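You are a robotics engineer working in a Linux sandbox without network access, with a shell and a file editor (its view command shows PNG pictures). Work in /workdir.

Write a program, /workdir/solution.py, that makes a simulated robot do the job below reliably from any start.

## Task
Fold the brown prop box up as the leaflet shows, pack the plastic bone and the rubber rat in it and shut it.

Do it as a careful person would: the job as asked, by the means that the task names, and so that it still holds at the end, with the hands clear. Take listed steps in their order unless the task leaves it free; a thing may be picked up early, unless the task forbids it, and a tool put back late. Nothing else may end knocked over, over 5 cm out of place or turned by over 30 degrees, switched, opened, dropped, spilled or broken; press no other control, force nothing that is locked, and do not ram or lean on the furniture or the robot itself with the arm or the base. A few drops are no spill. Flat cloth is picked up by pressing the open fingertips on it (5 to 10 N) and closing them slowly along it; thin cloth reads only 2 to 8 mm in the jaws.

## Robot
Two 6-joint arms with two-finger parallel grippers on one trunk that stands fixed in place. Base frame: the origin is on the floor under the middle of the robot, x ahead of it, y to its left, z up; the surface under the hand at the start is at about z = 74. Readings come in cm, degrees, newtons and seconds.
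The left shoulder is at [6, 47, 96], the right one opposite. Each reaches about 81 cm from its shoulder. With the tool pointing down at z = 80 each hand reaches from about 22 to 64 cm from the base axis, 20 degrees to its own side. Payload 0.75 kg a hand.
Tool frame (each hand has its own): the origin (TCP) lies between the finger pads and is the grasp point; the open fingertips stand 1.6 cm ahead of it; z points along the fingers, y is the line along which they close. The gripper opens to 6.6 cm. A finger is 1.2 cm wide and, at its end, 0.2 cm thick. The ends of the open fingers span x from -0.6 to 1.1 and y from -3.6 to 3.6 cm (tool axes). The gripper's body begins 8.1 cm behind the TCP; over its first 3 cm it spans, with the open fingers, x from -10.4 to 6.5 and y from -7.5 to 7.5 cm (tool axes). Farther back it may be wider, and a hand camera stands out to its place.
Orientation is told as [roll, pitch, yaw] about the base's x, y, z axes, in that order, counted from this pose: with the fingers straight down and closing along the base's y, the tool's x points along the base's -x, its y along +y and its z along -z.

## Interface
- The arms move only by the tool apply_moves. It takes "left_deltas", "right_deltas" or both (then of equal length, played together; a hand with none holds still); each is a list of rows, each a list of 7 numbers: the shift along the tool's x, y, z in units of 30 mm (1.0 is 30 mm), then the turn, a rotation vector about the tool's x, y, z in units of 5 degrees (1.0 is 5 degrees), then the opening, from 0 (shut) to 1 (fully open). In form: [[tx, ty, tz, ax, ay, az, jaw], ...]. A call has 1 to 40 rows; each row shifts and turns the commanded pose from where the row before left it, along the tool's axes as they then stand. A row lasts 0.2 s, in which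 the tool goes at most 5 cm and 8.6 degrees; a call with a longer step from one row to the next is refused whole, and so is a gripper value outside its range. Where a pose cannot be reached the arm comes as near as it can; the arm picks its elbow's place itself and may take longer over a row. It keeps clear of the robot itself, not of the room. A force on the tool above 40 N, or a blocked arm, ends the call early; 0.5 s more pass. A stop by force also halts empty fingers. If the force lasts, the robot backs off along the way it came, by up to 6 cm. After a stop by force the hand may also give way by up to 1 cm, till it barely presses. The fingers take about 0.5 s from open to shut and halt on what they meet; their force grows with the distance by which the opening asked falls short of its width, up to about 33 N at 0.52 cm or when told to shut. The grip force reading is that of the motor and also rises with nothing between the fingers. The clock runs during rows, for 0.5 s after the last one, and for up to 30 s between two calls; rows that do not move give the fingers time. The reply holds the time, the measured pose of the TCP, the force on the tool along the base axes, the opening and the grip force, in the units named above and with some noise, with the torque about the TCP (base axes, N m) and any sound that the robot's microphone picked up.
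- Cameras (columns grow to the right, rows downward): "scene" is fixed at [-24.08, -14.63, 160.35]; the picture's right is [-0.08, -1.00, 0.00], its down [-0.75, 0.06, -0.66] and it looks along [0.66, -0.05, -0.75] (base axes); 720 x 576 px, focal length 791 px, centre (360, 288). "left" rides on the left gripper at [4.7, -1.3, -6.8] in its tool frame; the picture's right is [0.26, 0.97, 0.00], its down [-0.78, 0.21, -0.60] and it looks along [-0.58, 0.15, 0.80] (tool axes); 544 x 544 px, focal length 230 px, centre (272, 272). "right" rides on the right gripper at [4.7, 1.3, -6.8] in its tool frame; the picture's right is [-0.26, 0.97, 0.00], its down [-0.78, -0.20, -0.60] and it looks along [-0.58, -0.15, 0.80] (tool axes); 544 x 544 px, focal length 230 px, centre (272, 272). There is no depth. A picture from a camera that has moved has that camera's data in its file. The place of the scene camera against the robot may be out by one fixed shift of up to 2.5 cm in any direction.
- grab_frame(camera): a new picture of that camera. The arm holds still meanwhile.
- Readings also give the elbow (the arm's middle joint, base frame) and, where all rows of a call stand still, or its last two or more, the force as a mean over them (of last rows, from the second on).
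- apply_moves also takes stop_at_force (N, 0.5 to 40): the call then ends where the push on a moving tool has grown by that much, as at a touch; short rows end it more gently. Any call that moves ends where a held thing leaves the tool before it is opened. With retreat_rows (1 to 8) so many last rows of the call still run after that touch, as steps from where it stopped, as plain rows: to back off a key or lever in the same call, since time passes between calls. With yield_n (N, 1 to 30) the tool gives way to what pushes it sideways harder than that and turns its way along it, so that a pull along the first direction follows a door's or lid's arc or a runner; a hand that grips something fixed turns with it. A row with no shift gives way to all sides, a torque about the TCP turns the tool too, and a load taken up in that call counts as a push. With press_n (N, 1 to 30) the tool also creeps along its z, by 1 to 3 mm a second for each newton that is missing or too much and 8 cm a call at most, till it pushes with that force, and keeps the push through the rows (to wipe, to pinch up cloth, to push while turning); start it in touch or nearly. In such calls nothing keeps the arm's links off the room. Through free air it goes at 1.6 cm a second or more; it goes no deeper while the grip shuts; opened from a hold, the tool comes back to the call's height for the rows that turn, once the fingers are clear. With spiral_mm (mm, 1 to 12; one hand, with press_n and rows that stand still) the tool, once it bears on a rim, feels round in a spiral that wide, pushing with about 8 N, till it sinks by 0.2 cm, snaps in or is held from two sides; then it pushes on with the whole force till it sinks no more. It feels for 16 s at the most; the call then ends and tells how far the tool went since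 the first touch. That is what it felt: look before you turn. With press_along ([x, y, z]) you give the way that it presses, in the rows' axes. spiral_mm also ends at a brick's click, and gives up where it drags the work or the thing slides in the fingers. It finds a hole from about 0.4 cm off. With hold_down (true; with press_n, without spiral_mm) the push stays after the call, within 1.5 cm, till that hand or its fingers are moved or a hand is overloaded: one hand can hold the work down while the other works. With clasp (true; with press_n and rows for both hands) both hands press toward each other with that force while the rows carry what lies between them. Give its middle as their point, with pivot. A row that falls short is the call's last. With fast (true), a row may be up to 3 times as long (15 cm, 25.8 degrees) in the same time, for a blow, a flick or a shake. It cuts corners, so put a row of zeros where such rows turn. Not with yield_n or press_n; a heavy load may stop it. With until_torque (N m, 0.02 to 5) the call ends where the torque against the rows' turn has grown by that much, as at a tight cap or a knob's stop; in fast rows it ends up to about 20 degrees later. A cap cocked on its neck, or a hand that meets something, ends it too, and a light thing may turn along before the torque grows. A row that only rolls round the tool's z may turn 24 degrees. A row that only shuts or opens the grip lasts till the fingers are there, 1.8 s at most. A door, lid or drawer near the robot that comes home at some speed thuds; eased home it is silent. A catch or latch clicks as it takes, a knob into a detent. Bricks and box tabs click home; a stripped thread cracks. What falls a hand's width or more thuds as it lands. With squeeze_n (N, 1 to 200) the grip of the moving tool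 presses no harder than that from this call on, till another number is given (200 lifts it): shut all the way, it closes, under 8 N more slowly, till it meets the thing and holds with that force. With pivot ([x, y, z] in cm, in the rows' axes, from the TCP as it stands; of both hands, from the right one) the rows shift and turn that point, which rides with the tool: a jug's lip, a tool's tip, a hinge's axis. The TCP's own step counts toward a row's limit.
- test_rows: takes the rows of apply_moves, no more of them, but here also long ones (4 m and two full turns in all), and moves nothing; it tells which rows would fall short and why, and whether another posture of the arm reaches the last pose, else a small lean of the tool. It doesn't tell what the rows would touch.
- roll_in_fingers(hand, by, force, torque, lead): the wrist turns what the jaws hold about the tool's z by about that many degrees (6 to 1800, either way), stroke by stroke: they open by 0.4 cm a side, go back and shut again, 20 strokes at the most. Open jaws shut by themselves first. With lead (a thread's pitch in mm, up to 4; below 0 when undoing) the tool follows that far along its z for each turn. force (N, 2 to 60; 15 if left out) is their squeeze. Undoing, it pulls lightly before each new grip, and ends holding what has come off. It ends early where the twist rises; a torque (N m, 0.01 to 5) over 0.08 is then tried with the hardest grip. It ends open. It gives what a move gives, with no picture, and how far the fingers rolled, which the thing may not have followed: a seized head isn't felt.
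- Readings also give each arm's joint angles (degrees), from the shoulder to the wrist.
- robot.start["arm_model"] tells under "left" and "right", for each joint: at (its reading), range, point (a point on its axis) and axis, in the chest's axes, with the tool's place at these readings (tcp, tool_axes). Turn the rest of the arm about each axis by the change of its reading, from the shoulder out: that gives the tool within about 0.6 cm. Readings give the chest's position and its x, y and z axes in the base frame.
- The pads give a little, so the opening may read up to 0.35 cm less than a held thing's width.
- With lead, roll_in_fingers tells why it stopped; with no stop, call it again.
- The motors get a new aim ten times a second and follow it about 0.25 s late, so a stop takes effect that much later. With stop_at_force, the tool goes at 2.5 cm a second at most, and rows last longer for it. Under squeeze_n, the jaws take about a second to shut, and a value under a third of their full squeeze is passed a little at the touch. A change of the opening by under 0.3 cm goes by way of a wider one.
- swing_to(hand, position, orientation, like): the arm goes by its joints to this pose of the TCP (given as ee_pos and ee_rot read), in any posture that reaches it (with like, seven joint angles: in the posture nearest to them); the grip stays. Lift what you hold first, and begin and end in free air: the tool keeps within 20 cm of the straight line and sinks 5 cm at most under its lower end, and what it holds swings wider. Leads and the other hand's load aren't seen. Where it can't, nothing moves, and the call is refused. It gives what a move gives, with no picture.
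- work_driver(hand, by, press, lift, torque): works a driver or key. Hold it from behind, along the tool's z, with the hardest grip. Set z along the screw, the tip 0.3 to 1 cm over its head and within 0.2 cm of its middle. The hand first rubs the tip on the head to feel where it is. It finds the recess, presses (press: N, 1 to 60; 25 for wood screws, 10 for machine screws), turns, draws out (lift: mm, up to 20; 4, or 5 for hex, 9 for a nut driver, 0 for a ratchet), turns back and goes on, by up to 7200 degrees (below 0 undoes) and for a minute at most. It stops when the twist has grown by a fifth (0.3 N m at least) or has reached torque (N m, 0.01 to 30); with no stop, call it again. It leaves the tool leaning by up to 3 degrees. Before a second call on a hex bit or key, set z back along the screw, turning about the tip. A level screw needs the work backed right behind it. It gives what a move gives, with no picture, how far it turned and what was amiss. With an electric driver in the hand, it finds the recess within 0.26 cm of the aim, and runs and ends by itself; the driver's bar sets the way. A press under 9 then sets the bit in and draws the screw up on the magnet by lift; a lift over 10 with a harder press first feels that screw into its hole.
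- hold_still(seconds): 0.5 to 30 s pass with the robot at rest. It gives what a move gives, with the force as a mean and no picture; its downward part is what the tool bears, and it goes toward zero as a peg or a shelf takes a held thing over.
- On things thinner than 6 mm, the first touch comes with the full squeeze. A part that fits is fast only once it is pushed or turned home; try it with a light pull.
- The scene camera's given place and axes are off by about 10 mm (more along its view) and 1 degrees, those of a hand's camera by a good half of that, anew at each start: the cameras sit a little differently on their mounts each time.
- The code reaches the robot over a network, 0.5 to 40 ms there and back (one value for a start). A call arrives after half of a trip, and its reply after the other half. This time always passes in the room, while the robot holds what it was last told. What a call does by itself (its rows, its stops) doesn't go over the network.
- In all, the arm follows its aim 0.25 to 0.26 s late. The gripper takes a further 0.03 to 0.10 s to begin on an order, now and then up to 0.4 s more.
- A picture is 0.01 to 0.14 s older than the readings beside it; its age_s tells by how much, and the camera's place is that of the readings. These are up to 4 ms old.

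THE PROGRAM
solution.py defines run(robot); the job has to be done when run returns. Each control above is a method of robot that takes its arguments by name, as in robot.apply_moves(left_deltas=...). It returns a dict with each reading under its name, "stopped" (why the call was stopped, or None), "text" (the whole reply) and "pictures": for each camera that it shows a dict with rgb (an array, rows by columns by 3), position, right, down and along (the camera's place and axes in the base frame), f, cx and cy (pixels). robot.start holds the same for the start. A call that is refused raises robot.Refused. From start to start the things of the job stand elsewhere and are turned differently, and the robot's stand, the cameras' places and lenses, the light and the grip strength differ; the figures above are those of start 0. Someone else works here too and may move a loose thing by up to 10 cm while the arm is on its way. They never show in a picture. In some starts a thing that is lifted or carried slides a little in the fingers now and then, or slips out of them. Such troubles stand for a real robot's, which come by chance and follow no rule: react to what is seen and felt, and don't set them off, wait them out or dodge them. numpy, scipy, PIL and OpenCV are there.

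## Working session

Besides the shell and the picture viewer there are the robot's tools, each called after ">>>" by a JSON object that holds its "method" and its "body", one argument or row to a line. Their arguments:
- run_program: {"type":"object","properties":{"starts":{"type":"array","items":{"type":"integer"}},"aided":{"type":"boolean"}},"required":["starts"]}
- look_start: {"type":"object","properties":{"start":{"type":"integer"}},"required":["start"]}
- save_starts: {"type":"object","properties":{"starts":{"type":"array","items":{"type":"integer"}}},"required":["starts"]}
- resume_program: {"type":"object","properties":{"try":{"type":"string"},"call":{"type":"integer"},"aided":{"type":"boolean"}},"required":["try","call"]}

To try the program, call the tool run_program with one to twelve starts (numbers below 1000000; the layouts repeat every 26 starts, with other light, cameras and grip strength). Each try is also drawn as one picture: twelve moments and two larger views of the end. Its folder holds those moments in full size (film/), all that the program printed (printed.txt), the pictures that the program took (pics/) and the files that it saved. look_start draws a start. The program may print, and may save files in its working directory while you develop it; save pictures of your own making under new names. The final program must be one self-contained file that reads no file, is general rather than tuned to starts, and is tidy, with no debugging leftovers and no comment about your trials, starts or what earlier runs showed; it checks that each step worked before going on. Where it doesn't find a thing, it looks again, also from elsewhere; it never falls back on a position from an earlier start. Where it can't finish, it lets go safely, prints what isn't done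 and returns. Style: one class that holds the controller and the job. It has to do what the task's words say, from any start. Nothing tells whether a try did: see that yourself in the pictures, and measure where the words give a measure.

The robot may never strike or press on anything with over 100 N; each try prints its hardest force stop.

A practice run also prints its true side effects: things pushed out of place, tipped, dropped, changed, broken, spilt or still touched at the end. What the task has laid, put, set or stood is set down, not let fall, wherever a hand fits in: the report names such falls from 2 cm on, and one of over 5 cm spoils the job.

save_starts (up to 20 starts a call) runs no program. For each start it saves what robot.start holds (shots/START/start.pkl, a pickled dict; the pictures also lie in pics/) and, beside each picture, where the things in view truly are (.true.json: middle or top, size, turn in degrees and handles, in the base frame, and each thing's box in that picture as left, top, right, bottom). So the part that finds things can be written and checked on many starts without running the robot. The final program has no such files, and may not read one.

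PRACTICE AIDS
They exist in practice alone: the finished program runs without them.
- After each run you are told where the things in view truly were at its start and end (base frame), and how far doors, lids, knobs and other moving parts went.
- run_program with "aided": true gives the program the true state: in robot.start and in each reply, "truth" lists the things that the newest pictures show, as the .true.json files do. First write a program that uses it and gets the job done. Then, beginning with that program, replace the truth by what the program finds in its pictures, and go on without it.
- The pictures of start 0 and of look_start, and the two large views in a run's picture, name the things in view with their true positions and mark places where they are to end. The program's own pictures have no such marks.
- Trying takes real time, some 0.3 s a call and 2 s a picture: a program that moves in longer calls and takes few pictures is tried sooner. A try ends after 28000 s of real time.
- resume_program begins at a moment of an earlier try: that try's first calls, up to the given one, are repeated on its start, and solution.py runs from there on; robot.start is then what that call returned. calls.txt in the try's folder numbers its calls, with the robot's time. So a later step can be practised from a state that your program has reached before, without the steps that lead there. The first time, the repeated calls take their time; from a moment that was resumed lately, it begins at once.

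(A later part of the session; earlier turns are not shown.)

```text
truly, parts that move: brown prop box right back ear turns from 90 (shut) to 0 (open) degrees: 0 at the start, 0 to 0.3 on the way, 0.3 at the end; brown prop box back wall turns from 90 (shut) to 0 (open) degrees: -0 at the start, -0.1 to 0.1 on the way, -0 at the end; brown prop box right side turns from 90 (shut) to 0 (open) degrees: 0 at the start, 0 to 0.4 on the way, 0.3 at the end; brown prop box right lid wing turns from 90 (shut) to 0 (open) degrees: 0 at the start, 0 to 0.3 on the way, 0.3 at the end; brown prop box lid turns from 90 (shut) to 0 (open) degrees: 0 at the start, -0.1 to 0.1 on the way, 0 at the end; brown prop box left back ear turns from 90 (shut) to 0 (open) degrees: 0 at the start, 0 to 0.5 on the way, 0.3 at the end; brown prop box right front ear turns from 90 (shut) to 0 (open) degrees: -0 at the start, -0 to 0.4 on the way, 0.3 at the end; brown prop box left lid wing turns from 90 (shut) to 0 (open) degrees: 0 at the start, 0 to 0.4 on the way, 0.3 at the end
Not done: raising the left side; raising the right side; turning the left front ear in; turning the right front ear in; turning the left back ear in; turning the right back ear in; creasing the top of the front wall; locking the front wall; raising the left lid wing; raising the right lid wing; creasing the lid flap; raising the back wall; packing the rubber rat; packing the plastic bone; shutting the lid

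start 16: the program ran to its end; ended at 1636 s after 693 calls; force stops 20, the hardest at 46 N; side effects: none; picture: runs/065_start16/film.png
truly, at the start (base frame, cm): brown prop box middle [39.0, -0.9, 74.1], turned -176.0 degrees; plastic bone middle [54.9, 22.8, 75.2], turned 74.0 degrees; brown prop box inside top [39.0, -1.1, 74.3], turned -176.0 degrees; rubber rat middle [67.6, 25.3, 75.3], turned 7.0 degrees; brown prop box right back ear middle [29.3, -12.7, 74.1], turned to 0.0 degrees (shut 90.0, open 0.0); brown prop box right side middle [28.4, -1.7, 74.1], turned to -0.0 degrees (shut 90.0, open 0.0); brown prop box inner wall middle [37.7, 15.7, 74.1], turned to 0.0 degrees (shut 90.0, open 0.0); brown prop box wall top middle [37.9, 13.0, 74.1], turned to -0.0 degrees (shut 90.0, open 0.0); brown prop box back wall middle [39.8, -12.0, 74.1], turned to -0.0 degrees (shut 90.0, open 0.0); brown prop box front wall middle [38.1, 10.2, 74.1], turned to -0.0 degrees (shut 90.0, open 0.0); brown prop box right lid wing middle [31.1, -23.6, 74.1], turned to 0.0 degrees (shut 90.0, open 0.0); brown prop box right front ear middle [27.6, 9.5, 74.1], turned to -0.0 degrees (shut 90.0, open 0.0); brown prop box left front ear middle [48.7, 11.1, 74.1], turned to -0.0 degrees (shut 90.0, open 0.0); brown prop box lid middle [40.7, -22.5, 74.1], turned to 0.0 degrees (shut 90.0, open 0.0); brown prop box left back ear middle [50.4, -11.1, 74.1], turned to 0.0 degrees (shut 90.0, open 0.0); brown prop box left side middle [49.6, -0.1, 74.1], turned to 0.0 degrees (shut 90.0, open 0.0)
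truly, at the end (base frame, cm): brown prop box middle [35.5, -10.0, 74.2], turned 179.0 degrees; plastic bone middle [54.9, 22.8, 75.2], turned 74.0 degrees; brown prop box inside top [35.5, -10.2, 74.3], turned 179.0 degrees; rubber rat middle [67.6, 25.3, 75.3], turned 7.0 degrees; brown prop box lid flap middle [34.8, -41.9, 74.2], turned to 0.7 degrees (shut 90.0, open 0.0); brown prop box right lid wing middle [25.4, -31.9, 74.2], turned to 1.0 degrees (shut 90.0, open 0.0); brown prop box lid middle [35.0, -31.8, 74.1], turned to 0.0 degrees (shut 90.0, open 0.0); brown prop box left lid wing middle [44.4, -32.3, 75.1], turned to 30.3 degrees (shut 90.0, open 0.0); brown prop box right back ear middle [29.9, -18.5, 76.6], turned to 84.7 degrees (shut 90.0, open 0.0); brown prop box back wall middle [35.3, -21.2, 74.2], turned to -0.0 degrees (shut 90.0, open 0.0); brown prop box wall top middle [35.7, -1.7, 79.0], turned to 92.7 degrees (shut 90.0, open 0.0); brown prop box left back ear middle [40.8, -18.8, 76.6], turned to 83.5 degrees (shut 90.0, open 0.0); brown prop box front wall middle [35.7, -1.4, 76.6], turned to 89.4 degrees (shut 90.0, open 0.0); brown prop box inner wall middle [35.7, -2.1, 76.6], turned to 86.5 degrees (shut 90.0, open 0.0); brown prop box left front ear middle [40.9, -1.8, 76.6], turned to 89.6 degrees (shut 90.0, open 0.0); brown prop box right side middle [27.3, -9.9, 76.6], turned to 89.5 degrees (shut 90.0, open 0.0)
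truly, parts that move: brown prop box right back ear turns from 90 (shut) to 0 (open) degrees: 0 at the start, -20.6 to 145.4 on the way, 84.7 at the end; brown prop box right side turns from 90 (shut) to 0 (open) degrees: -0 at the start, -0 to 145.2 on the way, 89.5 at the end; brown prop box inner wall turns from 90 (shut) to 0 (open) degrees: 0 at the start, -0.1 to 109 on the way, 86.5 at the end; brown prop box wall top turns from 90 (shut) to 0 (open) degrees: -0 at the start, -0.1 to 97.3 on the way, 92.7 at the end; brown prop box back wall turns from 90 (shut) to 0 (open) degrees: -0 at the start, -0.3 to 0.8 on the way, -0 at the end; brown prop box front wall turns from 90 (shut) to 0 (open) degrees: -0 at the start, -0.3 to 90.5 on the way, 89.4 at the end; brown prop box right lid wing turns from 90 (shut) to 0 (open) degrees: 0 at the start, 0 to 1 on the way, 1 at the end; brown prop box right front ear turns from 90 (shut) to 0 (open) degrees: -0 at the start, -20.3 to 145.1 on the way, 89.6 at the end
Not done: raising the left lid wing; raising the right lid wing; creasing the lid flap; raising the back wall; packing the rubber rat; packing the plastic bone; shutting the lid

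start 23: the program ran to its end; ended at 615 s after 268 calls; force stops 2, the hardest at 40 N; side effects: none; picture: runs/065_start23/film.png
truly, at the start (base frame, cm): brown prop box middle [48.2, -10.2, 74.1], turned 178.0 degrees; plastic bone middle [47.1, 19.0, 75.2], turned -141.0 degrees; brown prop box inside top [48.2, -10.4, 74.3], turned 178.0 degrees; rubber rat middle [69.1, 20.7, 75.3], turned 20.0 degrees; brown prop box right side middle [37.6, -9.8, 74.1], turned to 0.0 degrees (shut 90.0, open 0.0); brown prop box right back ear middle [37.1, -20.8, 74.1], turned to 0.0 degrees (shut 90.0, open 0.0); brown prop box right front ear middle [38.1, 1.5, 74.1], turned to -0.0 degrees (shut 90.0, open 0.0); brown prop box back wall middle [47.7, -21.3, 74.1], turned to -0.0 degrees (shut 90.0, open 0.0); brown prop box right lid wing middle [37.6, -31.8, 74.1], turned to 0.0 degrees (shut 90.0, open 0.0); brown prop box front wall middle [48.6, 0.9, 74.1], turned to -0.0 degrees (shut 90.0, open 0.0); brown prop box lid middle [47.2, -31.9, 74.1], turned to 0.0 degrees (shut 90.0, open 0.0); brown prop box wall top middle [48.8, 3.7, 74.1], turned to -0.0 degrees (shut 90.0, open 0.0); brown prop box inner wall middle [48.9, 6.4, 74.1], turned to 0.0 degrees (shut 90.0, open 0.0); brown prop box left side middle [58.8, -10.7, 74.1], turned to 0.0 degrees (shut 90.0, open 0.0); brown prop box left back ear middle [58.3, -21.7, 74.1], turned to 0.0 degrees (shut 90.0, open 0.0); brown prop box left front ear middle [59.2, 0.5, 74.1], turned to -0.0 degrees (shut 90.0, open 0.0)
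truly, at the end (base frame, cm): brown prop box middle [35.7, -24.5, 74.2], turned -178.0 degrees; plastic bone middle [47.1, 19.0, 75.2], turned -141.0 degrees; brown prop box inside top [35.7, -24.7, 74.3], turned -178.0 degrees; rubber rat middle [69.1, 20.7, 75.3], turned 20.0 degrees; brown prop box right lid wing middle [27.0, -47.0, 74.2], turned to 0.1 degrees (shut 90.0, open 0.0); brown prop box lid middle [36.5, -46.2, 74.1], turned to 0.0 degrees (shut 90.0, open 0.0); brown prop box right back ear middle [25.5, -36.0, 74.2], turned to 0.0 degrees (shut 90.0, open 0.0); brown prop box back wall middle [36.1, -35.7, 74.2], turned to -0.0 degrees (shut 90.0, open 0.0); brown prop box lid flap middle [36.9, -56.4, 74.2], turned to 0.2 degrees (shut 90.0, open 0.0); brown prop box left lid wing middle [46.1, -46.2, 74.2], turned to 0.3 degrees (shut 90.0, open 0.0); brown prop box left back ear middle [46.2, -35.2, 75.6], turned to 0.1 degrees (shut 90.0, open 0.0); brown prop box right side middle [25.1, -25.0, 74.2], turned to 0.1 degrees (shut 90.0, open 0.0); brown prop box left side middle [45.8, -24.1, 75.6], turned to 35.1 degrees (shut 90.0, open 0.0); brown prop box right front ear middle [24.6, -13.7, 74.2], turned to 0.2 degrees (shut 90.0, open 0.0); brown prop box front wall middle [35.2, -13.4, 74.2], turned to 0.3 degrees (shut 90.0, open 0.0)
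truly, parts that move: brown prop box right side turns from 90 (shut) to 0 (open) degrees: 0 at the start, 0 to 0.1 on the way, 0.1 at the end; brown prop box right back ear turns from 90 (shut) to 0 (open) degrees: 0 at the start, 0 to 0.1 on the way, 0 at the end; brown prop box right front ear turns from 90 (shut) to 0 (open) degrees: -0 at the start, -0 to 0.3 on the way, 0.2 at the end; brown prop box back wall turns from 90 (shut) to 0 (open) degrees: -0 at the start, -0.1 to 0.2 on the way, -0 at the end; brown prop box right lid wing turns from 90 (shut) to 0 (open) degrees: 0 at the start, 0 to 0.2 on the way, 0.1 at the end; brown prop box front wall turns from 90 (shut) to 0 (open) degrees: -0 at the start, -0 to 0.6 on the way, 0.3 at the end; brown prop box lid turns from 90 (shut) to 0 (open) degrees: 0 at the start, -0.2 to 0.1 on the way, 0 at the end; brown prop box wall top turns from 90 (shut) to 0 (open) degrees: -0 at the start, -0.1 to -0 on the way, -0.1 at the end
Not done: raising the left side; raising the right side; turning the left front ear in; turning the right front ear in; turning the left back ear in; turning the right back ear in; creasing the top of the front wall; locking the front wall; raising the left lid wing; raising the right lid wing; creasing the lid flap; raising the back wall; packing the rubber rat; packing the plastic bone; shutting the lid

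start 0: the program ran to its end; ended at 778 s after 389 calls; force stops 0; side effects: none; picture: runs/065_start0/film.png
truly, at the start (base frame, cm): brown prop box middle [36.4, -23.6, 74.1], turned 136.0 degrees; plastic bone middle [29.9, 1.7, 75.2], turned 1.0 degrees; brown prop box inside top [36.3, -23.8, 74.3], turned 136.0 degrees; rubber rat middle [51.1, -3.4, 75.3], turned 125.0 degrees; brown prop box right front ear middle [36.7, -8.2, 74.1], turned to -0.0 degrees (shut 90.0, open 0.0); brown prop box left back ear middle [36.4, -39.0, 74.1], turned to 0.0 degrees (shut 90.0, open 0.0); brown prop box inner wall middle [48.0, -11.7, 74.1], turned to 0.0 degrees (shut 90.0, open 0.0); brown prop box wall top middle [46.1, -13.7, 74.1], turned to -0.0 degrees (shut 90.0, open 0.0); brown prop box left side middle [44.1, -31.0, 74.1], turned to 0.0 degrees (shut 90.0, open 0.0); brown prop box right side middle [28.8, -16.3, 74.1], turned to 0.0 degrees (shut 90.0, open 0.0); brown prop box front wall middle [44.2, -15.7, 74.1], turned to -0.0 degrees (shut 90.0, open 0.0); leaflet middle [61.3, -42.4, 87.3], turned -144.0 degrees; brown prop box back wall middle [28.7, -31.6, 74.1], turned to -0.0 degrees (shut 90.0, open 0.0); brown prop box left lid wing middle [28.0, -46.2, 74.1], turned to 0.0 degrees (shut 90.0, open 0.0); brown prop box lid middle [21.3, -39.3, 74.1], turned to 0.0 degrees (shut 90.0, open 0.0); brown prop box left front ear middle [51.9, -22.9, 74.1], turned to -0.0 degrees (shut 90.0, open 0.0)
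truly, at the end (base frame, cm): brown prop box middle [42.5, -17.5, 74.1], turned 144.0 degrees; plastic bone middle [29.9, 1.7, 75.2], turned 1.0 degrees; brown prop box inside top [42.4, -17.6, 74.3], turned 144.0 degrees; rubber rat middle [37.3, 6.9, 75.3], turned 119.0 degrees; brown prop box lid flap middle [23.8, -43.3, 74.2], turned to 0.0 degrees (shut 90.0, open 0.0); brown prop box left lid wing middle [37.3, -41.0, 74.2], turned to 0.2 degrees (shut 90.0, open 0.0); brown prop box lid middle [29.7, -35.1, 74.1], turned to 0.0 degrees (shut 90.0, open 0.0); brown prop box left back ear middle [44.1, -32.4, 75.7], turned to 0.2 degrees (shut 90.0, open 0.0); brown prop box right lid wing middle [21.7, -29.7, 74.2], turned to 0.3 degrees (shut 90.0, open 0.0); brown prop box back wall middle [35.9, -26.5, 74.1], turned to -0.0 degrees (shut 90.0, open 0.0); leaflet middle [61.3, -42.4, 87.3], turned -144.0 degrees; brown prop box right back ear middle [27.4, -20.2, 74.2], turned to 0.2 degrees (shut 90.0, open 0.0); brown prop box left side middle [50.6, -23.4, 75.7], turned to 37.9 degrees (shut 90.0, open 0.0); brown prop box right front ear middle [40.5, -2.1, 74.2], turned to 0.1 degrees (shut 90.0, open 0.0)
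truly, parts that move: brown prop box right front ear turns from 90 (shut) to 0 (open) degrees: -0 at the start, -0 to 0.3 on the way, 0.1 at the end; brown prop box left back ear turns from 90 (shut) to 0 (open) degrees: 0 at the start, 0 to 0.3 on the way, 0.2 at the end; brown prop box inner wall turns from 90 (shut) to 0 (open) degrees: 0 at the start, 0 to 0 on the way, -0 at the end; brown prop box wall top turns from 90 (shut) to 0 (open) degrees: -0 at the start, -0 to -0 on the way, -0 at the end; brown prop box left side turns from 90 (shut) to 0 (open) degrees: 0 at the start, 0 to 70.5 on the way, 37.9 at the end; brown prop box right side turns from 90 (shut) to 0 (open) degrees: 0 at the start, 0 to 0.5 on the way, 0.4 at the end; brown prop box front wall turns from 90 (shut) to 0 (open) degrees: -0 at the start, -0 to 0.3 on the way, 0.1 at the end; brown prop box back wall turns from 90 (shut) to 0 (open) degrees: -0 at the start, -0 to 0.2 on the way, -0 at the end
Not done: raising the left side; raising the right side; turning the left front ear in; turning the right front ear in; turning the left back ear in; turning the right back ear in; creasing the top of the front wall; locking the front wall; raising the left lid wing; raising the right lid wing; creasing the lid flap; raising the back wall; packing the rubber rat; packing the plastic bone; shutting the lid

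start 20: the program ran to its end; ended at 545 s after 236 calls; force stops 3, the hardest at 40 N; side effects: none; picture: runs/065_start20/film.png
truly, at the start (base frame, cm): brown prop box middle [31.7, -6.1, 74.1], turned -163.0 degrees; plastic bone middle [56.8, 11.1, 75.2], turned 16.0 degrees; brown prop box inside top [31.7, -6.3, 74.3], turned -163.0 degrees; rubber rat middle [52.3, 21.8, 75.3], turned 20.0 degrees; brown prop box left front ear middle [38.5, 7.7, 74.1], turned to -0.0 degrees (shut 90.0, open 0.0); brown prop box right side middle [21.6, -9.3, 74.1], turned to 0.0 degrees (shut 90.0, open 0.0); brown prop box inner wall middle [26.8, 9.8, 74.1], turned to 0.0 degrees (shut 90.0, open 0.0); brown prop box wall top middle [27.6, 7.1, 74.1], turned to -0.0 degrees (shut 90.0, open 0.0); brown prop box front wall middle [28.4, 4.5, 74.1], turned to -0.0 degrees (shut 90.0, open 0.0); brown prop box back wall middle [35.0, -16.8, 74.1], turned to -0.0 degrees (shut 90.0, open 0.0); brown prop box right front ear middle [18.2, 1.5, 74.1], turned to -0.0 degrees (shut 90.0, open 0.0); brown prop box left side middle [41.8, -3.0, 74.1], turned to 0.0 degrees (shut 90.0, open 0.0); brown prop box right back ear middle [24.8, -19.9, 74.1], turned to 0.0 degrees (shut 90.0, open 0.0); brown prop box left back ear middle [45.1, -13.6, 74.1], turned to 0.0 degrees (shut 90.0, open 0.0); brown prop box lid middle [38.1, -26.9, 74.1], turned to 0.0 degrees (shut 90.0, open 0.0); brown prop box right lid wing middle [29.0, -30.0, 74.1], turned to 0.0 degrees (shut 90.0, open 0.0)
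truly, at the end (base frame, cm): brown prop box middle [39.8, -29.8, 74.1], turned -143.0 degrees; plastic bone middle [56.8, 11.1, 75.2], turned 16.0 degrees; brown prop box inside top [39.9, -30.0, 74.3], turned -143.0 degrees; rubber rat middle [52.3, 21.8, 75.3], turned 20.0 degrees; brown prop box right back ear middle [37.9, -45.1, 74.2], turned to 0.3 degrees (shut 90.0, open 0.0); brown prop box right side middle [31.2, -36.2, 74.2], turned to 0.5 degrees (shut 90.0, open 0.0); brown prop box right lid wing middle [45.2, -53.3, 74.2], turned to 0.2 degrees (shut 90.0, open 0.0); brown prop box back wall middle [46.4, -38.8, 74.1], turned to 0.0 degrees (shut 90.0, open 0.0); brown prop box right front ear middle [24.5, -27.1, 74.2], turned to 0.3 degrees (shut 90.0, open 0.0); brown prop box lid middle [52.7, -47.3, 74.1], turned to -0.0 degrees (shut 90.0, open 0.0); brown prop box front wall middle [33.1, -20.9, 74.2], turned to 0.1 degrees (shut 90.0, open 0.0); brown prop box wall top middle [31.5, -18.7, 74.2], turned to -0.1 degrees (shut 90.0, open 0.0); brown prop box left back ear middle [54.5, -32.7, 75.7], turned to 0.1 degrees (shut 90.0, open 0.0); brown prop box left side middle [47.9, -23.8, 75.7], turned to 38.3 degrees (shut 90.0, open 0.0); brown prop box inner wall middle [29.8, -16.5, 74.2], turned to -0.0 degrees (shut 90.0, open 0.0); brown prop box left front ear middle [41.1, -14.8, 75.7], turned to 0.0 degrees (shut 90.0, open 0.0)
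truly, parts that move: brown prop box left front ear turns from 90 (shut) to 0 (open) degrees: -0 at the start, -0 to -0 on the way, 0 at the end; brown prop box right side turns from 90 (shut) to 0 (open) degrees: 0 at the start, 0 to 0.6 on the way, 0.5 at the end; brown prop box inner wall turns from 90 (shut) to 0 (open) degrees: 0 at the start, -0.1 to 0 on the way, -0 at the end; brown prop box wall top turns from 90 (shut) to 0 (open) degrees: -0 at the start, -0.1 to -0 on the way, -0.1 at the end; brown prop box front wall turns from 90 (shut) to 0 (open) degrees: -0 at the start, -0 to 0.6 on the way, 0.1 at the end; brown prop box back wall turns from 90 (shut) to 0 (open) degrees: -0 at the start, -0 to 0.2 on the way, 0 at the end; brown prop box right front ear turns from 90 (shut) to 0 (open) degrees: -0 at the start, -0 to 0.5 on the way, 0.3 at the end; brown prop box left side turns from 90 (shut) to 0 (open) degrees: 0 at the start, 0 to 69.7 on the way, 38.3 at the end
Not done: raising the left side; raising the right side; turning the left front ear in; turning the right front ear in; turning the left back ear in; turning the right back ear in; creasing the top of the front wall; locking the front wall; raising the left lid wing; raising the right lid wing; creasing the lid flap; raising the back wall; packing the rubber rat; packing the plastic bone; shutting the lid

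start 24: the program ran to its end; ended at 938 s after 491 calls; force stops 0; side effects: none; picture: runs/065_start24/film.png
truly, at the start (base frame, cm): brown prop box middle [33.5, -13.2, 74.1], turned 142.0 degrees; plastic bone middle [38.3, 9.8, 75.2], turned 43.0 degrees; brown prop box inside top [33.4, -13.3, 74.3], turned 142.0 degrees; rubber rat middle [54.1, -20.9, 75.3], turned 28.0 degrees; leaflet middle [54.6, -46.2, 87.3], turned -134.0 degrees; brown prop box left back ear middle [35.1, -28.4, 74.1], turned to 0.0 degrees (shut 90.0, open 0.0); brown prop box left side middle [41.9, -19.7, 74.1], turned to 0.0 degrees (shut 90.0, open 0.0); brown prop box left lid wing middle [27.6, -36.5, 74.1], turned to 0.0 degrees (shut 90.0, open 0.0); brown prop box back wall middle [26.7, -22.0, 74.1], turned to -0.0 degrees (shut 90.0, open 0.0); brown prop box right front ear middle [32.0, 2.2, 74.1], turned to -0.0 degrees (shut 90.0, open 0.0); brown prop box lid middle [20.2, -30.4, 74.1], turned to 0.0 degrees (shut 90.0, open 0.0); brown prop box right side middle [25.1, -6.7, 74.1], turned to 0.0 degrees (shut 90.0, open 0.0); brown prop box front wall middle [40.4, -4.4, 74.1], turned to -0.0 degrees (shut 90.0, open 0.0); brown prop box left front ear middle [48.8, -10.8, 74.1], turned to -0.0 degrees (shut 90.0, open 0.0); brown prop box wall top middle [42.1, -2.2, 74.1], turned to -0.0 degrees (shut 90.0, open 0.0); brown prop box inner wall middle [43.7, 0.0, 74.1], turned to 0.0 degrees (shut 90.0, open 0.0)
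truly, at the end (base frame, cm): brown prop box middle [33.5, -10.2, 74.1], turned 169.0 degrees; plastic bone middle [37.2, 17.3, 75.0], turned 50.0 degrees; brown prop box inside top [33.5, -10.4, 74.3], turned 169.0 degrees; rubber rat middle [54.1, -20.9, 75.3], turned 28.0 degrees; brown prop box lid flap middle [27.4, -41.5, 74.2], turned to 0.0 degrees (shut 90.0, open 0.0); brown prop box lid middle [29.4, -31.5, 74.1], turned to 0.0 degrees (shut 90.0, open 0.0); leaflet middle [54.6, -46.2, 87.3], turned -134.0 degrees; brown prop box left lid wing middle [38.7, -33.7, 74.2], turned to 0.3 degrees (shut 90.0, open 0.0); brown prop box right lid wing middle [19.9, -30.0, 74.2], turned to 0.4 degrees (shut 90.0, open 0.0); brown prop box right front ear middle [25.2, 2.8, 74.2], turned to 0.1 degrees (shut 90.0, open 0.0); brown prop box left back ear middle [41.4, -23.0, 75.5], turned to 0.3 degrees (shut 90.0, open 0.0); brown prop box back wall middle [31.4, -21.1, 74.1], turned to -0.0 degrees (shut 90.0, open 0.0); brown prop box inner wall middle [36.7, 6.1, 74.2], turned to -0.0 degrees (shut 90.0, open 0.0); brown prop box wall top middle [36.1, 3.4, 74.2], turned to -0.0 degrees (shut 90.0, open 0.0); brown prop box right back ear middle [21.0, -19.1, 74.2], turned to 0.3 degrees (shut 90.0, open 0.0); brown prop box front wall middle [35.6, 0.7, 74.2], turned to 0.1 degrees (shut 90.0, open 0.0)
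truly, parts that move: brown prop box left back ear turns from 90 (shut) to 0 (open) degrees: 0 at the start, 0 to 0.5 on the way, 0.3 at the end; brown prop box left side turns from 90 (shut) to 0 (open) degrees: 0 at the start, 0 to 62.9 on the way, 33.4 at the end; brown prop box left lid wing turns from 90 (shut) to 0 (open) degrees: 0 at the start, 0 to 0.3 on the way, 0.3 at the end; brown prop box back wall turns from 90 (shut) to 0 (open) degrees: -0 at the start, -0 to 0.2 on the way, -0 at the end; brown prop box right front ear turns from 90 (shut) to 0 (open) degrees: -0 at the start, -0.1 to 0.3 on the way, 0.1 at the end; brown prop box lid turns from 90 (shut) to 0 (open) degrees: 0 at the start, -0.1 to 0 on the way, 0 at the end; brown prop box right side turns from 90 (shut) to 0 (open) degrees: 0 at the start, 0 to 0.6 on the way, 0.5 at the end; brown prop box front wall turns from 90 (shut) to 0 (open) degrees: -0 at the start, -0 to 0.4 on the way, 0.1 at the end
Not done: raising the left side; raising the right side; turning the left front ear in; turning the right front ear in; turning the left back ear in; turning the right back ear in; creasing the top of the front wall; locking the front wall; raising the left lid wing; raising the right lid wing; creasing the lid flap; raising the back wall; packing the rubber rat; packing the plastic bone; shutting the lid

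start 9: the program ran to its end; ended at 621 s after 272 calls; force stops 12, the hardest at 40 N; side effects: none; picture: runs/065_start9/film.png
truly, at the start (base frame, cm): brown prop box middle [44.4, -9.3, 74.1], turned -150.0 degrees; plastic bone middle [42.6, 21.9, 75.2], turned -133.0 degrees; brown prop box inside top [44.5, -9.5, 74.3], turned -150.0 degrees; rubber rat middle [55.4, 20.6, 75.3], turned -78.0 degrees; brown prop box inner wall middle [36.2, 5.2, 74.1], turned to 0.0 degrees (shut 90.0, open 0.0); brown prop box wall top middle [37.5, 2.8, 74.1], turned to -0.0 degrees (shut 90.0, open 0.0); brown prop box left front ear middle [48.1, 5.7, 74.1], turned to -0.0 degrees (shut 90.0, open 0.0); brown prop box front wall middle [38.9, 0.3, 74.1], turned to -0.0 degrees (shut 90.0, open 0.0); brown prop box right front ear middle [29.6, -4.8, 74.1], turned to -0.0 degrees (shut 90.0, open 0.0); brown prop box right side middle [35.2, -14.6, 74.1], turned to 0.0 degrees (shut 90.0, open 0.0); brown prop box left side middle [53.7, -4.1, 74.1], turned to 0.0 degrees (shut 90.0, open 0.0); brown prop box right back ear middle [40.7, -24.2, 74.1], turned to 0.0 degrees (shut 90.0, open 0.0); brown prop box back wall middle [49.9, -19.0, 74.1], turned to -0.0 degrees (shut 90.0, open 0.0)
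truly, at the end (base frame, cm): brown prop box middle [39.1, -28.8, 74.1], turned -136.0 degrees; plastic bone middle [42.6, 21.9, 75.2], turned -133.0 degrees; brown prop box inside top [39.2, -28.9, 74.3], turned -136.0 degrees; rubber rat middle [55.4, 20.6, 75.3], turned -78.0 degrees; brown prop box right side middle [31.5, -36.2, 74.2], turned to 0.5 degrees (shut 90.0, open 0.0); brown prop box right back ear middle [39.2, -44.1, 74.2], turned to 0.3 degrees (shut 90.0, open 0.0); brown prop box right front ear middle [23.7, -28.1, 74.2], turned to 0.5 degrees (shut 90.0, open 0.0); brown prop box right lid wing middle [47.6, -51.3, 74.2], turned to 0.1 degrees (shut 90.0, open 0.0); brown prop box back wall middle [46.9, -36.8, 74.1], turned to -0.0 degrees (shut 90.0, open 0.0); brown prop box front wall middle [31.3, -20.8, 74.2], turned to 0.1 degrees (shut 90.0, open 0.0); brown prop box lid middle [54.2, -44.4, 74.1], turned to 0.0 degrees (shut 90.0, open 0.0); brown prop box wall top middle [29.4, -18.8, 74.2], turned to -0.1 degrees (shut 90.0, open 0.0); brown prop box left side middle [46.3, -21.8, 75.7], turned to 39.4 degrees (shut 90.0, open 0.0); brown prop box left back ear middle [54.0, -29.8, 75.7], turned to 0.5 degrees (shut 90.0, open 0.0); brown prop box inner wall middle [27.5, -16.9, 74.2], turned to -0.0 degrees (shut 90.0, open 0.0); brown prop box left front ear middle [38.5, -13.7, 75.7], turned to 0.3 degrees (shut 90.0, open 0.0)
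truly, parts that move: brown prop box inner wall turns from 90 (shut) to 0 (open) degrees: 0 at the start, 0 to 0 on the way, -0 at the end; brown prop box wall top turns from 90 (shut) to 0 (open) degrees: -0 at the start, -0.1 to -0 on the way, -0.1 at the end; brown prop box left front ear turns from 90 (shut) to 0 (open) degrees: -0 at the start, -0 to 0.5 on the way, 0.3 at the end; brown prop box front wall turns from 90 (shut) to 0 (open) degrees: -0 at the start, -0 to 0.5 on the way, 0.1 at the end; brown prop box right front ear turns from 90 (shut) to 0 (open) degrees: -0 at the start, -0 to 0.6 on the way, 0.5 at the end; brown prop box right side turns from 90 (shut) to 0 (open) degrees: 0 at the start, 0 to 0.5 on the way, 0.5 at the end; brown prop box left side turns from 90 (shut) to 0 (open) degrees: 0 at the start, 0 to 71.6 on the way, 39.4 at the end; brown prop box right back ear turns from 90 (shut) to 0 (open) degrees: 0 at the start, 0 to 0.4 on the way, 0.3 at the end
Not done: raising the left side; raising the right side; turning the left front ear in; turning the right front ear in; turning the left back ear in; turning the right back ear in; creasing the top of the front wall; locking the front wall; raising the left lid wing; raising the right lid wing; creasing the lid flap; raising the back wall; packing the rubber rat; packing the plastic bone; shutting the lid

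start 17: the program ran to its end; ended at 655 s after 283 calls; force stops 0; side effects: none; picture: runs/065_start17/film.png
truly, at the start (base frame, cm): brown prop box middle [32.9, -10.3, 74.1], turned 163.0 degrees; plastic bone middle [26.0, 15.3, 75.2], turned -86.0 degrees; brown prop box inside top [32.8, -10.4, 74.3], turned 163.0 degrees; rubber rat middle [51.1, 8.6, 75.3], turned 38.0 degrees; brown prop box inner wall middle [37.7, 5.7, 74.1], turned to 0.0 degrees (shut 90.0, open 0.0); brown prop box left back ear middle [39.7, -24.0, 74.1], turned to 0.0 degrees (shut 90.0, open 0.0); brown prop box left side middle [43.0, -13.4, 74.1], turned to 0.0 degrees (shut 90.0, open 0.0); brown prop box back wall middle [29.6, -20.9, 74.1], turned to -0.0 degrees (shut 90.0, open 0.0); brown prop box wall top middle [36.9, 3.0, 74.1], turned to -0.0 degrees (shut 90.0, open 0.0); brown prop box front wall middle [36.1, 0.4, 74.1], turned to -0.0 degrees (shut 90.0, open 0.0); brown prop box right front ear middle [26.0, 3.6, 74.1], turned to -0.0 degrees (shut 90.0, open 0.0); brown prop box left lid wing middle [35.6, -34.2, 74.1], turned to 0.0 degrees (shut 90.0, open 0.0); brown prop box lid middle [26.5, -31.0, 74.1], turned to 0.0 degrees (shut 90.0, open 0.0); brown prop box left front ear middle [46.3, -2.6, 74.1], turned to -0.0 degrees (shut 90.0, open 0.0); brown prop box right side middle [22.7, -7.2, 74.1], turned to 0.0 degrees (shut 90.0, open 0.0); brown prop box lid flap middle [23.5, -40.7, 74.1], turned to 0.0 degrees (shut 90.0, open 0.0)
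truly, at the end (base frame, cm): brown prop box middle [33.5, -23.6, 74.1], turned 173.0 degrees; plastic bone middle [26.0, 15.3, 75.2], turned -86.0 degrees; brown prop box inside top [33.5, -23.8, 74.3], turned 173.0 degrees; rubber rat middle [41.0, 15.1, 75.3], turned 21.0 degrees; brown prop box lid middle [30.8, -45.2, 74.2], turned to -0.0 degrees (shut 90.0, open 0.0); brown prop box right lid wing middle [21.2, -44.3, 74.2], turned to 0.3 degrees (shut 90.0, open 0.0); brown prop box lid flap middle [29.5, -55.3, 74.2], turned to 0.0 degrees (shut 90.0, open 0.0); brown prop box back wall middle [32.1, -34.7, 74.2], turned to 0.0 degrees (shut 90.0, open 0.0); brown prop box left lid wing middle [40.3, -46.7, 74.2], turned to 0.3 degrees (shut 90.0, open 0.0); brown prop box left back ear middle [42.2, -35.9, 75.6], turned to 0.3 degrees (shut 90.0, open 0.0); brown prop box right back ear middle [21.6, -33.3, 74.2], turned to 0.3 degrees (shut 90.0, open 0.0); brown prop box left side middle [43.6, -24.9, 75.6], turned to 34.9 degrees (shut 90.0, open 0.0); brown prop box right side middle [23.0, -22.3, 74.2], turned to 0.4 degrees (shut 90.0, open 0.0); brown prop box front wall middle [34.9, -12.6, 74.2], turned to 0.2 degrees (shut 90.0, open 0.0); brown prop box left front ear middle [45.0, -13.8, 75.6], turned to 0.2 degrees (shut 90.0, open 0.0); brown prop box right front ear middle [24.4, -11.1, 74.2], turned to 0.1 degrees (shut 90.0, open 0.0)
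truly, parts that move: brown prop box inner wall turns from 90 (shut) to 0 (open) degrees: 0 at the start, 0 to 0 on the way, -0 at the end; brown prop box left back ear turns from 90 (shut) to 0 (open) degrees: 0 at the start, 0 to 0.5 on the way, 0.3 at the end; brown prop box left side turns from 90 (shut) to 0 (open) degrees: 0 at the start, 0 to 70.8 on the way, 34.9 at the end; brown prop box back wall turns from 90 (shut) to 0 (open) degrees: -0 at the start, -0 to 0.2 on the way, 0 at the end; brown prop box wall top turns from 90 (shut) to 0 (open) degrees: -0 at the start, -0.1 to -0 on the way, -0.1 at the end; brown prop box front wall turns from 90 (shut) to 0 (open) degrees: -0 at the start, -0 to 0.6 on the way, 0.2 at the end; brown prop box right front ear turns from 90 (shut) to 0 (open) degrees: -0 at the start, -0 to 0.3 on the way, 0.1 at the end; brown prop box left lid wing turns from 90 (shut) to 0 (open) degrees: 0 at the start, 0 to 0.3 on the way, 0.3 at the end
Not done: raising the left side; raising the right side; turning the left front ear in; turning the right front ear in; turning the left back ear in; turning the right back ear in; creasing the top of the front wall; locking the front wall; raising the left lid wing; raising the right lid wing; creasing the lid flap; raising the back wall; packing the rubber rat; packing the plastic bone; shutting the lid
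```

```bash
cd /workdir; for s in 1 7 12 16 23 0 20 24 9 17; do echo "--- $s"; python3 lg.py 065_start$s | cut -c1-700; done
```

```text
--- 1
#0 0:
#17 1:
#32 2ls: |drag (37,-3,-1)>(38,-24,12) |x 5/6 |S 23/26 |! r:left (8.3,0.1,1.5) |x 45/48 |x 47/48 |x 48/48 |x |x |x #96 SETBACK raising the left side the left side does not stay up
#100 2ls: |x |drag (32,-22,10)>(38,-24,12) |x 47/48 |x |x |x 48/48 |x |x #153 SETBACK raising the left side the left side does not stay up
#157 2ls: |x |x |drag (33,-24,15)>(38,-24,12) |! r:F40(0.8,0.2,0.4) |! r:F40(1.9,0.0,0.4) |! r:F40(3.3,-0.1,0.4) |x 47/48 |x 48/48 |x 47/48 |x |x #212 SETBACK raising the left side the left side does not stay up #213 END t=488 real=681 False []
--- 7
#0 0: [#15 BAD r 0:0.00]
#17 1:
#32 2ls: |drag (49,-19,-12)>(38,-24,-6) |x -1/0 |x |x |x |x -0/0 |x 2/2 |S 22/23 |S 35/36 |drag (35,-23,-7)>(38,-24,-6) |x 35/36 #117 SETBACK raising the left side the left side does not stay up
#120 2ls: |x 36/36 |! r:F40(9.6,-0.1,0.4) |x |x |x |x |drag (35,-24,-5)>(38,-24,-6) |x |! r:F40(9.6,0.2,0.3) |x #175 SETBACK raising the left side the left side does not stay up
#178 2ls: |x |x 36/36 |! r:F42(9.5,0.1,0.3) |x 36/36 |x |drag (35,-24,-3)>(38,-24,-6) |x 36/36 |x 36/36 |x #232 SETBACK raising the left side the left side does not stay up #233 END t=557 real=710 False []
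--- 12
#0 0:
#17 1:
#31 2ls: |carry rubber rat 2.2 left (28,18,90) (0.0,0.4,-0.9) |carry rubber rat 2.2 left (28,18,90) (0.0,0.4,-0.9) |sight rubber rat True (53.7,26.0,18.0) (0.1,-0.6,8.0) |carry rubber rat 1.9 left (28,18,270) (-0.1,0.3,-1.0) |sight rubber rat True (28.3,18.6,78.0) (0.9,0.7,-4.0) |drag (46,4,-36)>(44,-16,-30) |x -1~3/0 |x -2~3/0 |x 0/0 |x -1~3/0 |x -0~3/1 |x 1~3/2 |S 19~3/22 |drag (42,-9,-36)>(44,-16,-30) |S 33~4/35 |drag (43,-14,-36)>(44,-16,-30) |x 34/36 #156 SETBACK raising the left side the left side does not stay up
#159 2ls: |drag (43,-15,-36)>(44,-16,-30) |x [#176 BAD r 31:1.00] 37/36 |drag (43,-15,-35)>(44,-16,-30) |x [#197 BAD r 27:1.00] 36/36 |x 34/36 |drag (42,-15,-35)>(44,-16,-30) |x [#224 BAD r 29:1.00] 36/36 |x [#234 BAD r 29:0.97] 37/36 |drag (42,-15,-35)>(44,-16,-30) |x [#255 BAD r 32:1.00] 36/36 |x [#265 BAD r 27:1.00] 37/35 #269 SETBACK raising the left side the left side does not stay up
#272 2ls: |drag (42,-15,-35)>(44,-16,-30) |x [#289 BAD r 27:0.96] 36/36 |x [#299 BAD r 28:1.00] 37/36 |x [#309 BAD r 27:0.96] 36/36 |drag (42,-15,-34)>(44,-16,-30) |x [#330 BAD r 30:0.97] |x [#340 BAD r 28:0.97] |x [#350 BAD r 32:0.97] 37/36 |x [#360 BAD r 27:0.96] 36/36 #364 SETBACK raising the left side the left side does not stay up #365 END t=768 real=996 False []
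--- 16
#0 0:
#17 1:
#32 2ls: |drag (38,-1,4)>(40,-28,42) |! right OUT: row 9 (row 9: the arm can't take that pose from this posture; short by 0.5 cm and 1.0 degrees) (8 |! right OUT: row 1 (row 1: the arm can't take that pose from this posture; short by 0.4 cm and 2.0 degrees) (8 |x 3~3/8 |x 6/7 |x 8/8 |x 9/9 |x 9/8 |S 16/15 |drag (32,-25,21)>(40,-28,42) |! r:F40(2.4,-20.5,0.3) |! r:F40(4.8,-21.0,0.3) |! r:F40(6.2,-21.5,0.3) |drag (43,-25,34)>(40,-28,42) |S 31~3/31 |! r:left (8.1,-0.2,1.3) |S 54/52 |x 55/52 |x #138 SETBACK raising the left side the left side does not stay up
#141 2ls: |x 54/52 |x 55/52 |x 54/52 |x 55/52 |x |drag (36,-30,40)>(40,-28,42) |x |x #196 SETBACK raising the left side the left side does not stay up
#200 2ls: |x |x |x |x 54/52 |x 55/52 |x |O 80~3/79 |O 85/84
#254 3rs: |drag (37,-31,46)>(42,-28,42) |! r:F40(-10.6,-0.1,0.1) |! r:F40(-10.3,-0.2,0.9) |! r:F40(-9.3,-0.3,1.9) |x 1~4/4 2/4 |! r:F44(-10.6,0.2,0.1) |! r:F40(-10.7,0.2,0.1) |! r:F43(-10.9,0.3,0.0) |! r:F40(-10.7,0.2,0.1) |! r:F40(-10.7,0.2,0.4) |! r:F42(-10.7,0.2,0.6) |! r:F40(-10.6,0.2,0.9) |! r:F40(-9.8,0.1,1.9) |S 12~3/7 |! r:F40(-10.2,0.1,0.1) |! r:F46(-10.1,0.0,0.8) |! r:F40(-9.5,0.0,0.9) |x 11~3/8 |! r:F40(-8.7,0.1,2.4) |S 33/32 |S 71/71 |O 84/86
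#325 4lfe: 37/36 82/82
#341 5rfe: 39/38 |! r:left (-6.0,4.3,0.5) 84/83
#360 6lbe: 31/35 83/84
#378 7rbe: 35/38 |! r:left (-6.1,-4.2,0.5) 79/85
#397 8wt: |S |S iw=6~3/12 |drag (46,-24,46)>(38,-8,12) iw=7~3/12 |! l:F40(-2.4,19.0,1.1) |! l:F40(-2.3,18.5,1.1) wt=51~3/44,iw=7/16
#482 9fw: 21/20 |! heard: click, click (-0.1,8.4,0.5)
#533 10llw: |x 1~4/16 |x 2~4/30 |x 0~4/30 |x 1~4/30 |x |x 2~4/30 |x [#579 BAD r 79:0.66] 2~5/30 1~4/30 #583 SETBACK raising the left lid wing the left lid wing does not stay up
#587 10llw: 1~3/30 |x -1~4/30 |! r:left (7.1,-23.2,5.9) |x |x 0~4/30 |drag (31,-10,2)>(40,-10,6) 1~4/30 2~4/30 1~3/30 |x 2~4/30 |x |x 3~4/30 |x 4~4/30 #643 SETBACK raising the left lid wing the left lid wing does not stay up 5~4/30
#647 10llw: 4~4/30 |x 5~4/30 |x 6~4/30 |x 7~4/30 |x 8~4/30 |x 9~4/30 |x 10~4/30 |x 10~5/30 #691 SETBACK raising the left lid wing the left lid wing does not stay up #693 END t=1636 real=1975 False []
--- 23
#0 0:
#17 1:
#31 2ls: |drag (49,-10,-3)>(38,-24,0) |x -2/0 |x -2/1 |x -2/0 |x |x -1/0 |x |drag (36,-22,-3)>(38,-24,0) |x -0/1 #102 SETBACK raising the left side the left side does not stay up
#106 2ls: |x 2/3 |S 19/21 |drag (35,-24,-3)>(38,-24,0) |S 33/34 |drag (36,-24,-4)>(38,-24,0) |! r:F40(0.3,0.1,0.3) |! r:F40(9.0,0.0,0.4) |x 36/35 |x 35/35 |x 36/35 |x 35/35 |drag (36,-24,-1)>(38,-24,0) |x |x 36/35 #200 SETBACK raising the left side the left side does not stay up
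#203 2ls: |x 35/35 |x 36/35 |drag (36,-25,1)>(38,-24,0) |x 35/35 |x |x |drag (36,-24,2)>(38,-24,0) |x 36/35 |x 35/35 #267 SETBACK raising the left side the left side does not stay up #268 END t=615 real=795 False []
--- 0
#0 0: [#15 BAD r 0:0.00]
#17 1: |! right OUT: row 1 (row 1: the arm would meet the robot's body; short by 1.2 cm and 4.0 degrees) (0.4,-35.2,25 |! right OUT: row 1 (row 1: the arm would meet the robot's body; short by 2.1 cm and 7.0 degrees) (0.4,-35.2,25 |! right OUT: row 1 (row 1: the arm would meet the robot's body; short by 2.2 cm and 8.0 degrees) (0.4,-35.2,25 |! right OUT: row 1 (row 1: the arm would meet the robot's body; short by 2.4 cm and 8.0 degrees) (0.3,-35.2,25 |! right OUT: row 1 (row 1: the arm would meet the robot's body; short by 3.4 cm and 8.0 degrees) (0.3,-35.2,25 |! right OUT: row 1 (row 1: the arm would meet the robot's body; short by 4.3 cm and 8.0 degrees) (0.3,-35.2,25 |! right OUT: row 1 (
#80 2ls: |carry rubber rat 2.1 right (38,8,300) (0.1,0.4,-0.9) |sight rubber rat True (51.3,-2.5,126.0) (0.2,0.9,1.0) |carry rubber rat 2.1 right (38,8,300) (0.1,0.4,-0.9) |sight rubber rat True (37.4,8.0,120.0) (0.1,1.1,1.0) |drag (37,-23,-44)>(44,-18,-36) |drag (43,-18,-40)>(44,-18,-36) |S 20~3/21 |drag (43,-17,-41)>(44,-18,-36) 20/21 |drag (44,-17,-41)>(44,-18,-36) |S 34~4/38 |drag (43,-17,-40)>(44,-18,-36) |x 37~3/38 |x |drag (43,-17,-40)>(44,-18,-36) |x |drag (43,-17,-40)>(44,-18,-36) 37/38 |x 37~3/38 |x |drag (43,-17,-39)>(44,-18,-36) |x |x #230 SETBACK raising the left side the left side does not stay up
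#233 2ls: |drag (43,-17,-39)>(44,-18,-36) |x 38~3/38 |drag (43,-17,-39)>(44,-18,-36) |x |x 37~3/38 |drag (43,-17,-39)>(44,-18,-36) |x |x 38~3/38 |drag (43,-17,-38)>(44,-18,-36) 37/38 |x 37~3/38 |x #319 SETBACK raising the left side the left side does not stay up
#322 2ls: |x 39~3/38 |drag (43,-17,-37)>(44,-18,-36) |x 37~3/38 |x 38~3/38 |x |x |drag (42,-17,-36)>(44,-18,-36) |x |x #388 SETBACK raising the left side the left side does not stay up #389 END t=778 real=1057 False []
--- 20
#0 0:
#17 1:
#32 2ls: |drag (30,-6,18)>(40,-26,30) |x 7/9 |S 25/27 |S 38/38 |x 39/38 |x 39/38 |drag (34,-26,25)>(40,-26,30) |x 39/38 |x 39/38 |x 39/38 |x #113 SETBACK raising the left side the left side does not stay up
#116 2ls: |x |x 39/38 |x |x 39/38 |x 40/38 |drag (35,-29,33)>(40,-28,42) |! r:F40(2.7,-0.7,0.2) |! r:F40(4.0,-1.5,0.2) |! r:F40(4.0,-1.5,0.2) |x 41/38 |x #175 SETBACK raising the left side the left side does not stay up
#179 2ls: |x |x 41/38 |x |x |x 41/38 |drag (37,-30,34)>(40,-28,42) |x |x 42/38 #234 SETBACK raising the left side the left side does not stay up #236 END t=545 real=758 False []
--- 24
#0 0: [#15 BAD r 4:1.00]
#17 1: |! right OUT: row 9 (row 9: the arm would meet the robot's body; short by 0.3 cm and 4.0 degrees) (0.4,-23.7,9. |! right OUT: row 1 (row 1: the arm would meet the robot's body; short by 0.5 cm and 8.0 degrees) (0.3,-23.7,9. |! right OUT: row 1 (row 1: the arm would meet the robot's body; short by 0.5 cm and 8.0 degrees) (0.3,-23.7,9. |! right OUT: row 1 (row 1: the arm would meet the robot's body; short by 0.4 cm and 8.0 degrees) (0.3,-23.7,9. |! right OUT: row 1 (row 1: the arm would meet the robot's body; short by 0.4 cm and 8.0 degrees) (0.3,-23.7,9. |! right OUT: row 1 (row 1: the arm would meet the robot's body; short by 0.4 cm and 8.0 degrees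) (0.3,-23.8,9. |! right OUT: row 1 (
#115 2ls: |carry plastic bone 4.2 left (34,10,60) (0.0,0.0,-1.0) |carry plastic bone 5.9 left (34,10,240) (0.0,0.0,-1.0) |sight plastic bone True (37.8,10.4,42.0) (-0.5,0.6,-1.0) |carry plastic bone 6.0 left (34,10,240) (0.0,0.0,-1.0) |sight plastic bone True (33.7,10.0,60.0) (-0.6,0.3,1.0) |carry plastic bone 6.7 left (34,10,240) (0.0,0.0,-1.0) |sight plastic bone True (33.7,10.0,60.0) (-0.6,0.3,1.0) |carry plastic bone 6.7 left (34,10,240) (0.0,0.0,-1.0) |sight plastic bone True (33.7,9.7,60.0) (-0.9,0.2,2.0) |carry plastic bone 6.7 left (34,10,240) (0.0,0.0,-1.0) |sight plastic bone True (34.0,10.0,60.0) (-0.6,0.5,2.0) |carry plastic bone 6.8 left (34,10,60) (0.0,0.0,-1.0) |sight plastic 
#195 2ls: |drag (34,-9,-28)>(34,-10,-6) |drag (34,-10,-24)>(34,-10,-6) |drag (34,-9,-21)>(34,-10,-6) |drag (35,-10,-18)>(34,-10,-6) |drag (34,-10,-14)>(34,-10,-6) |x 0/0 |drag (34,-10,-14)>(34,-10,-6) |x |drag (34,-10,-13)>(34,-10,-6) |x 1/0 |x 0/0 |drag (33,-10,-12)>(34,-10,-6) |x |drag (34,-10,-13)>(34,-10,-6) |x 1/1 |! r:left (9.3,-0.6,1.5) |! r:left (9.3,-0.6,1.6) |x 11/13 #328 SETBACK raising the left side the left side does not stay up
#332 2ls: |drag (34,-11,-13)>(34,-10,-6) |S 30/31 |drag (34,-10,-13)>(34,-10,-6) |x 31/32 |x 32/32 |x |drag (33,-10,-10)>(34,-10,-6) |x 33/32 |drag (33,-10,-11)>(34,-10,-6) |x 33/33 |drag (33,-10,-10)>(34,-10,-6) |drag (33,-10,-10)>(34,-10,-6) |drag (33,-10,-10)>(34,-10,-6) |drag (33,-10,-10)>(34,-10,-6) |drag (34,-10,-11)>(34,-10,-6) |x |drag (33,-10,-10)>(34,-10,-6) |drag (33,-10,-10)>(34,-10,-6) |drag (34,-10,-11)>(34,-10,-6) |x 34/33 #490 SETBACK raising the left side the left side does not stay up #491 END t=938 real=1275 False []
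--- 9
#0 0:
#17 1:
#31 2ls: |drag (45,-9,29)>(40,-26,30) |! right OUT: row 9 (row 9: the arm can't take that pose from this posture; short by 0.5 cm and 2.0 degrees) (8 |! right OUT: row 1 (row 1: the arm can't take that pose from this posture; short by 0.4 cm and 2.0 degrees) (8 |x -0~3/0 |drag (41,-22,30)>(40,-26,30) |x |x -1~3/0 |x -0/0 |x 3/0 |drag (34,-28,40)>(40,-28,42) |x 2/1 |! r:F40(3.2,-1.0,1.2) |! r:F40(7.3,-0.8,1.9) |! r:F40(9.0,-0.6,2.1) |x 1/0 #117 SETBACK raising the left side the left side does not stay up
#121 2ls: |x |drag (36,-30,40)>(40,-28,42) |! r:F40(0.8,-0.3,0.2) |! r:F40(1.6,-0.4,0.3) |! r:F40(2.8,-0.6,0.2) |x 1/1 |x |x 6/6 |S 26/26 |S 40/39 |x 41/39 |drag (36,-30,44)>(40,-28,42) |! r:F40(0.3,-0.1,0.2) |! r:F40(1.4,-0.4,0.2) |! r:F40(2.4,-0.6,0.2) |x 40/39 |x #211 SETBACK raising the left side the left side does not stay up
#214 2ls: |x 41/39 |x |x |x |x |x |drag (36,-31,46)>(40,-28,42) |! r:F40(0.3,-0.1,0.3) |! r:F40(1.1,-0.2,0.3) |! r:F40(2.1,-0.4,0.2) |x #271 SETBACK raising the left side the left side does not stay up #272 END t=621 real=862 False []
--- 17
#0 0:
#17 1: |! right OUT: row 22 (row 22: the arm would meet the robot's body; short by 1.1 cm and 5.0 degrees) (-7.3,-19.1 |! right OUT: row 1 (row 1: the arm would meet the robot's body; short by 2.3 cm and 8.0 degrees) (-7.3,-19.1,1 |! right OUT: row 7 (row 7: the arm would meet the robot's body; short by 0.8 cm and 6.0 degrees) (-1.2,-24.3,1 |! right OUT: row 1 (row 1: the arm would meet the robot's body; short by 1.1 cm and 8.0 degrees) (-1.2,-24.4,1 |! right OUT: row 1 (row 1: the arm would meet the robot's body; short by 1.0 cm and 8.0 degrees) (-1.2,-24.4,1 |! right OUT: row 1 (row 1: the arm would meet the robot's body; short by 1.0 cm and 8.0 degrees) (-1.2,-24.3,1 |! right OUT: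 row 1 (
#43 2ls: |carry rubber rat 2.1 left (54,12,180) (0.5,0.4,-0.8) |carry rubber rat 2.1 left (42,14,180) (0.5,0.4,-0.8) |sight rubber rat True (52.2,8.0,36.0) (1.1,-0.6,-2.0) |carry rubber rat 2.2 left (42,14,180) (0.5,0.4,-0.8) |sight rubber rat True (42.3,14.6,18.0) (1.3,-0.5,-3.0) |drag (33,-10,-18)>(40,-24,0) |x 1/0 |x 1/0 |x 1/0 |! r:left (9.4,-0.8,0.8) |x |drag (38,-21,-25)>(40,-24,0) |x 1/1 |x 2/2 |drag (39,-24,-25)>(40,-24,0) |S 21/22 |S 34~3/35 |drag (37,-23,-21)>(40,-24,0) |x 35~3/35 #181 SETBACK raising the left side the left side does not stay up
#184 2ls: |x 35/35 |x 37/35 |x 36/35 |x 37/35 |x |drag (36,-23,-15)>(40,-24,0) |x 36/35 |x #237 SETBACK raising the left side the left side does not stay up
#240 2ls: |x |x 37/35 |x |x |x 36/35 |x 37/35 |x 36/35 #282 SETBACK raising the left side the left side does not stay up #283 END t=655 real=847 False []
```

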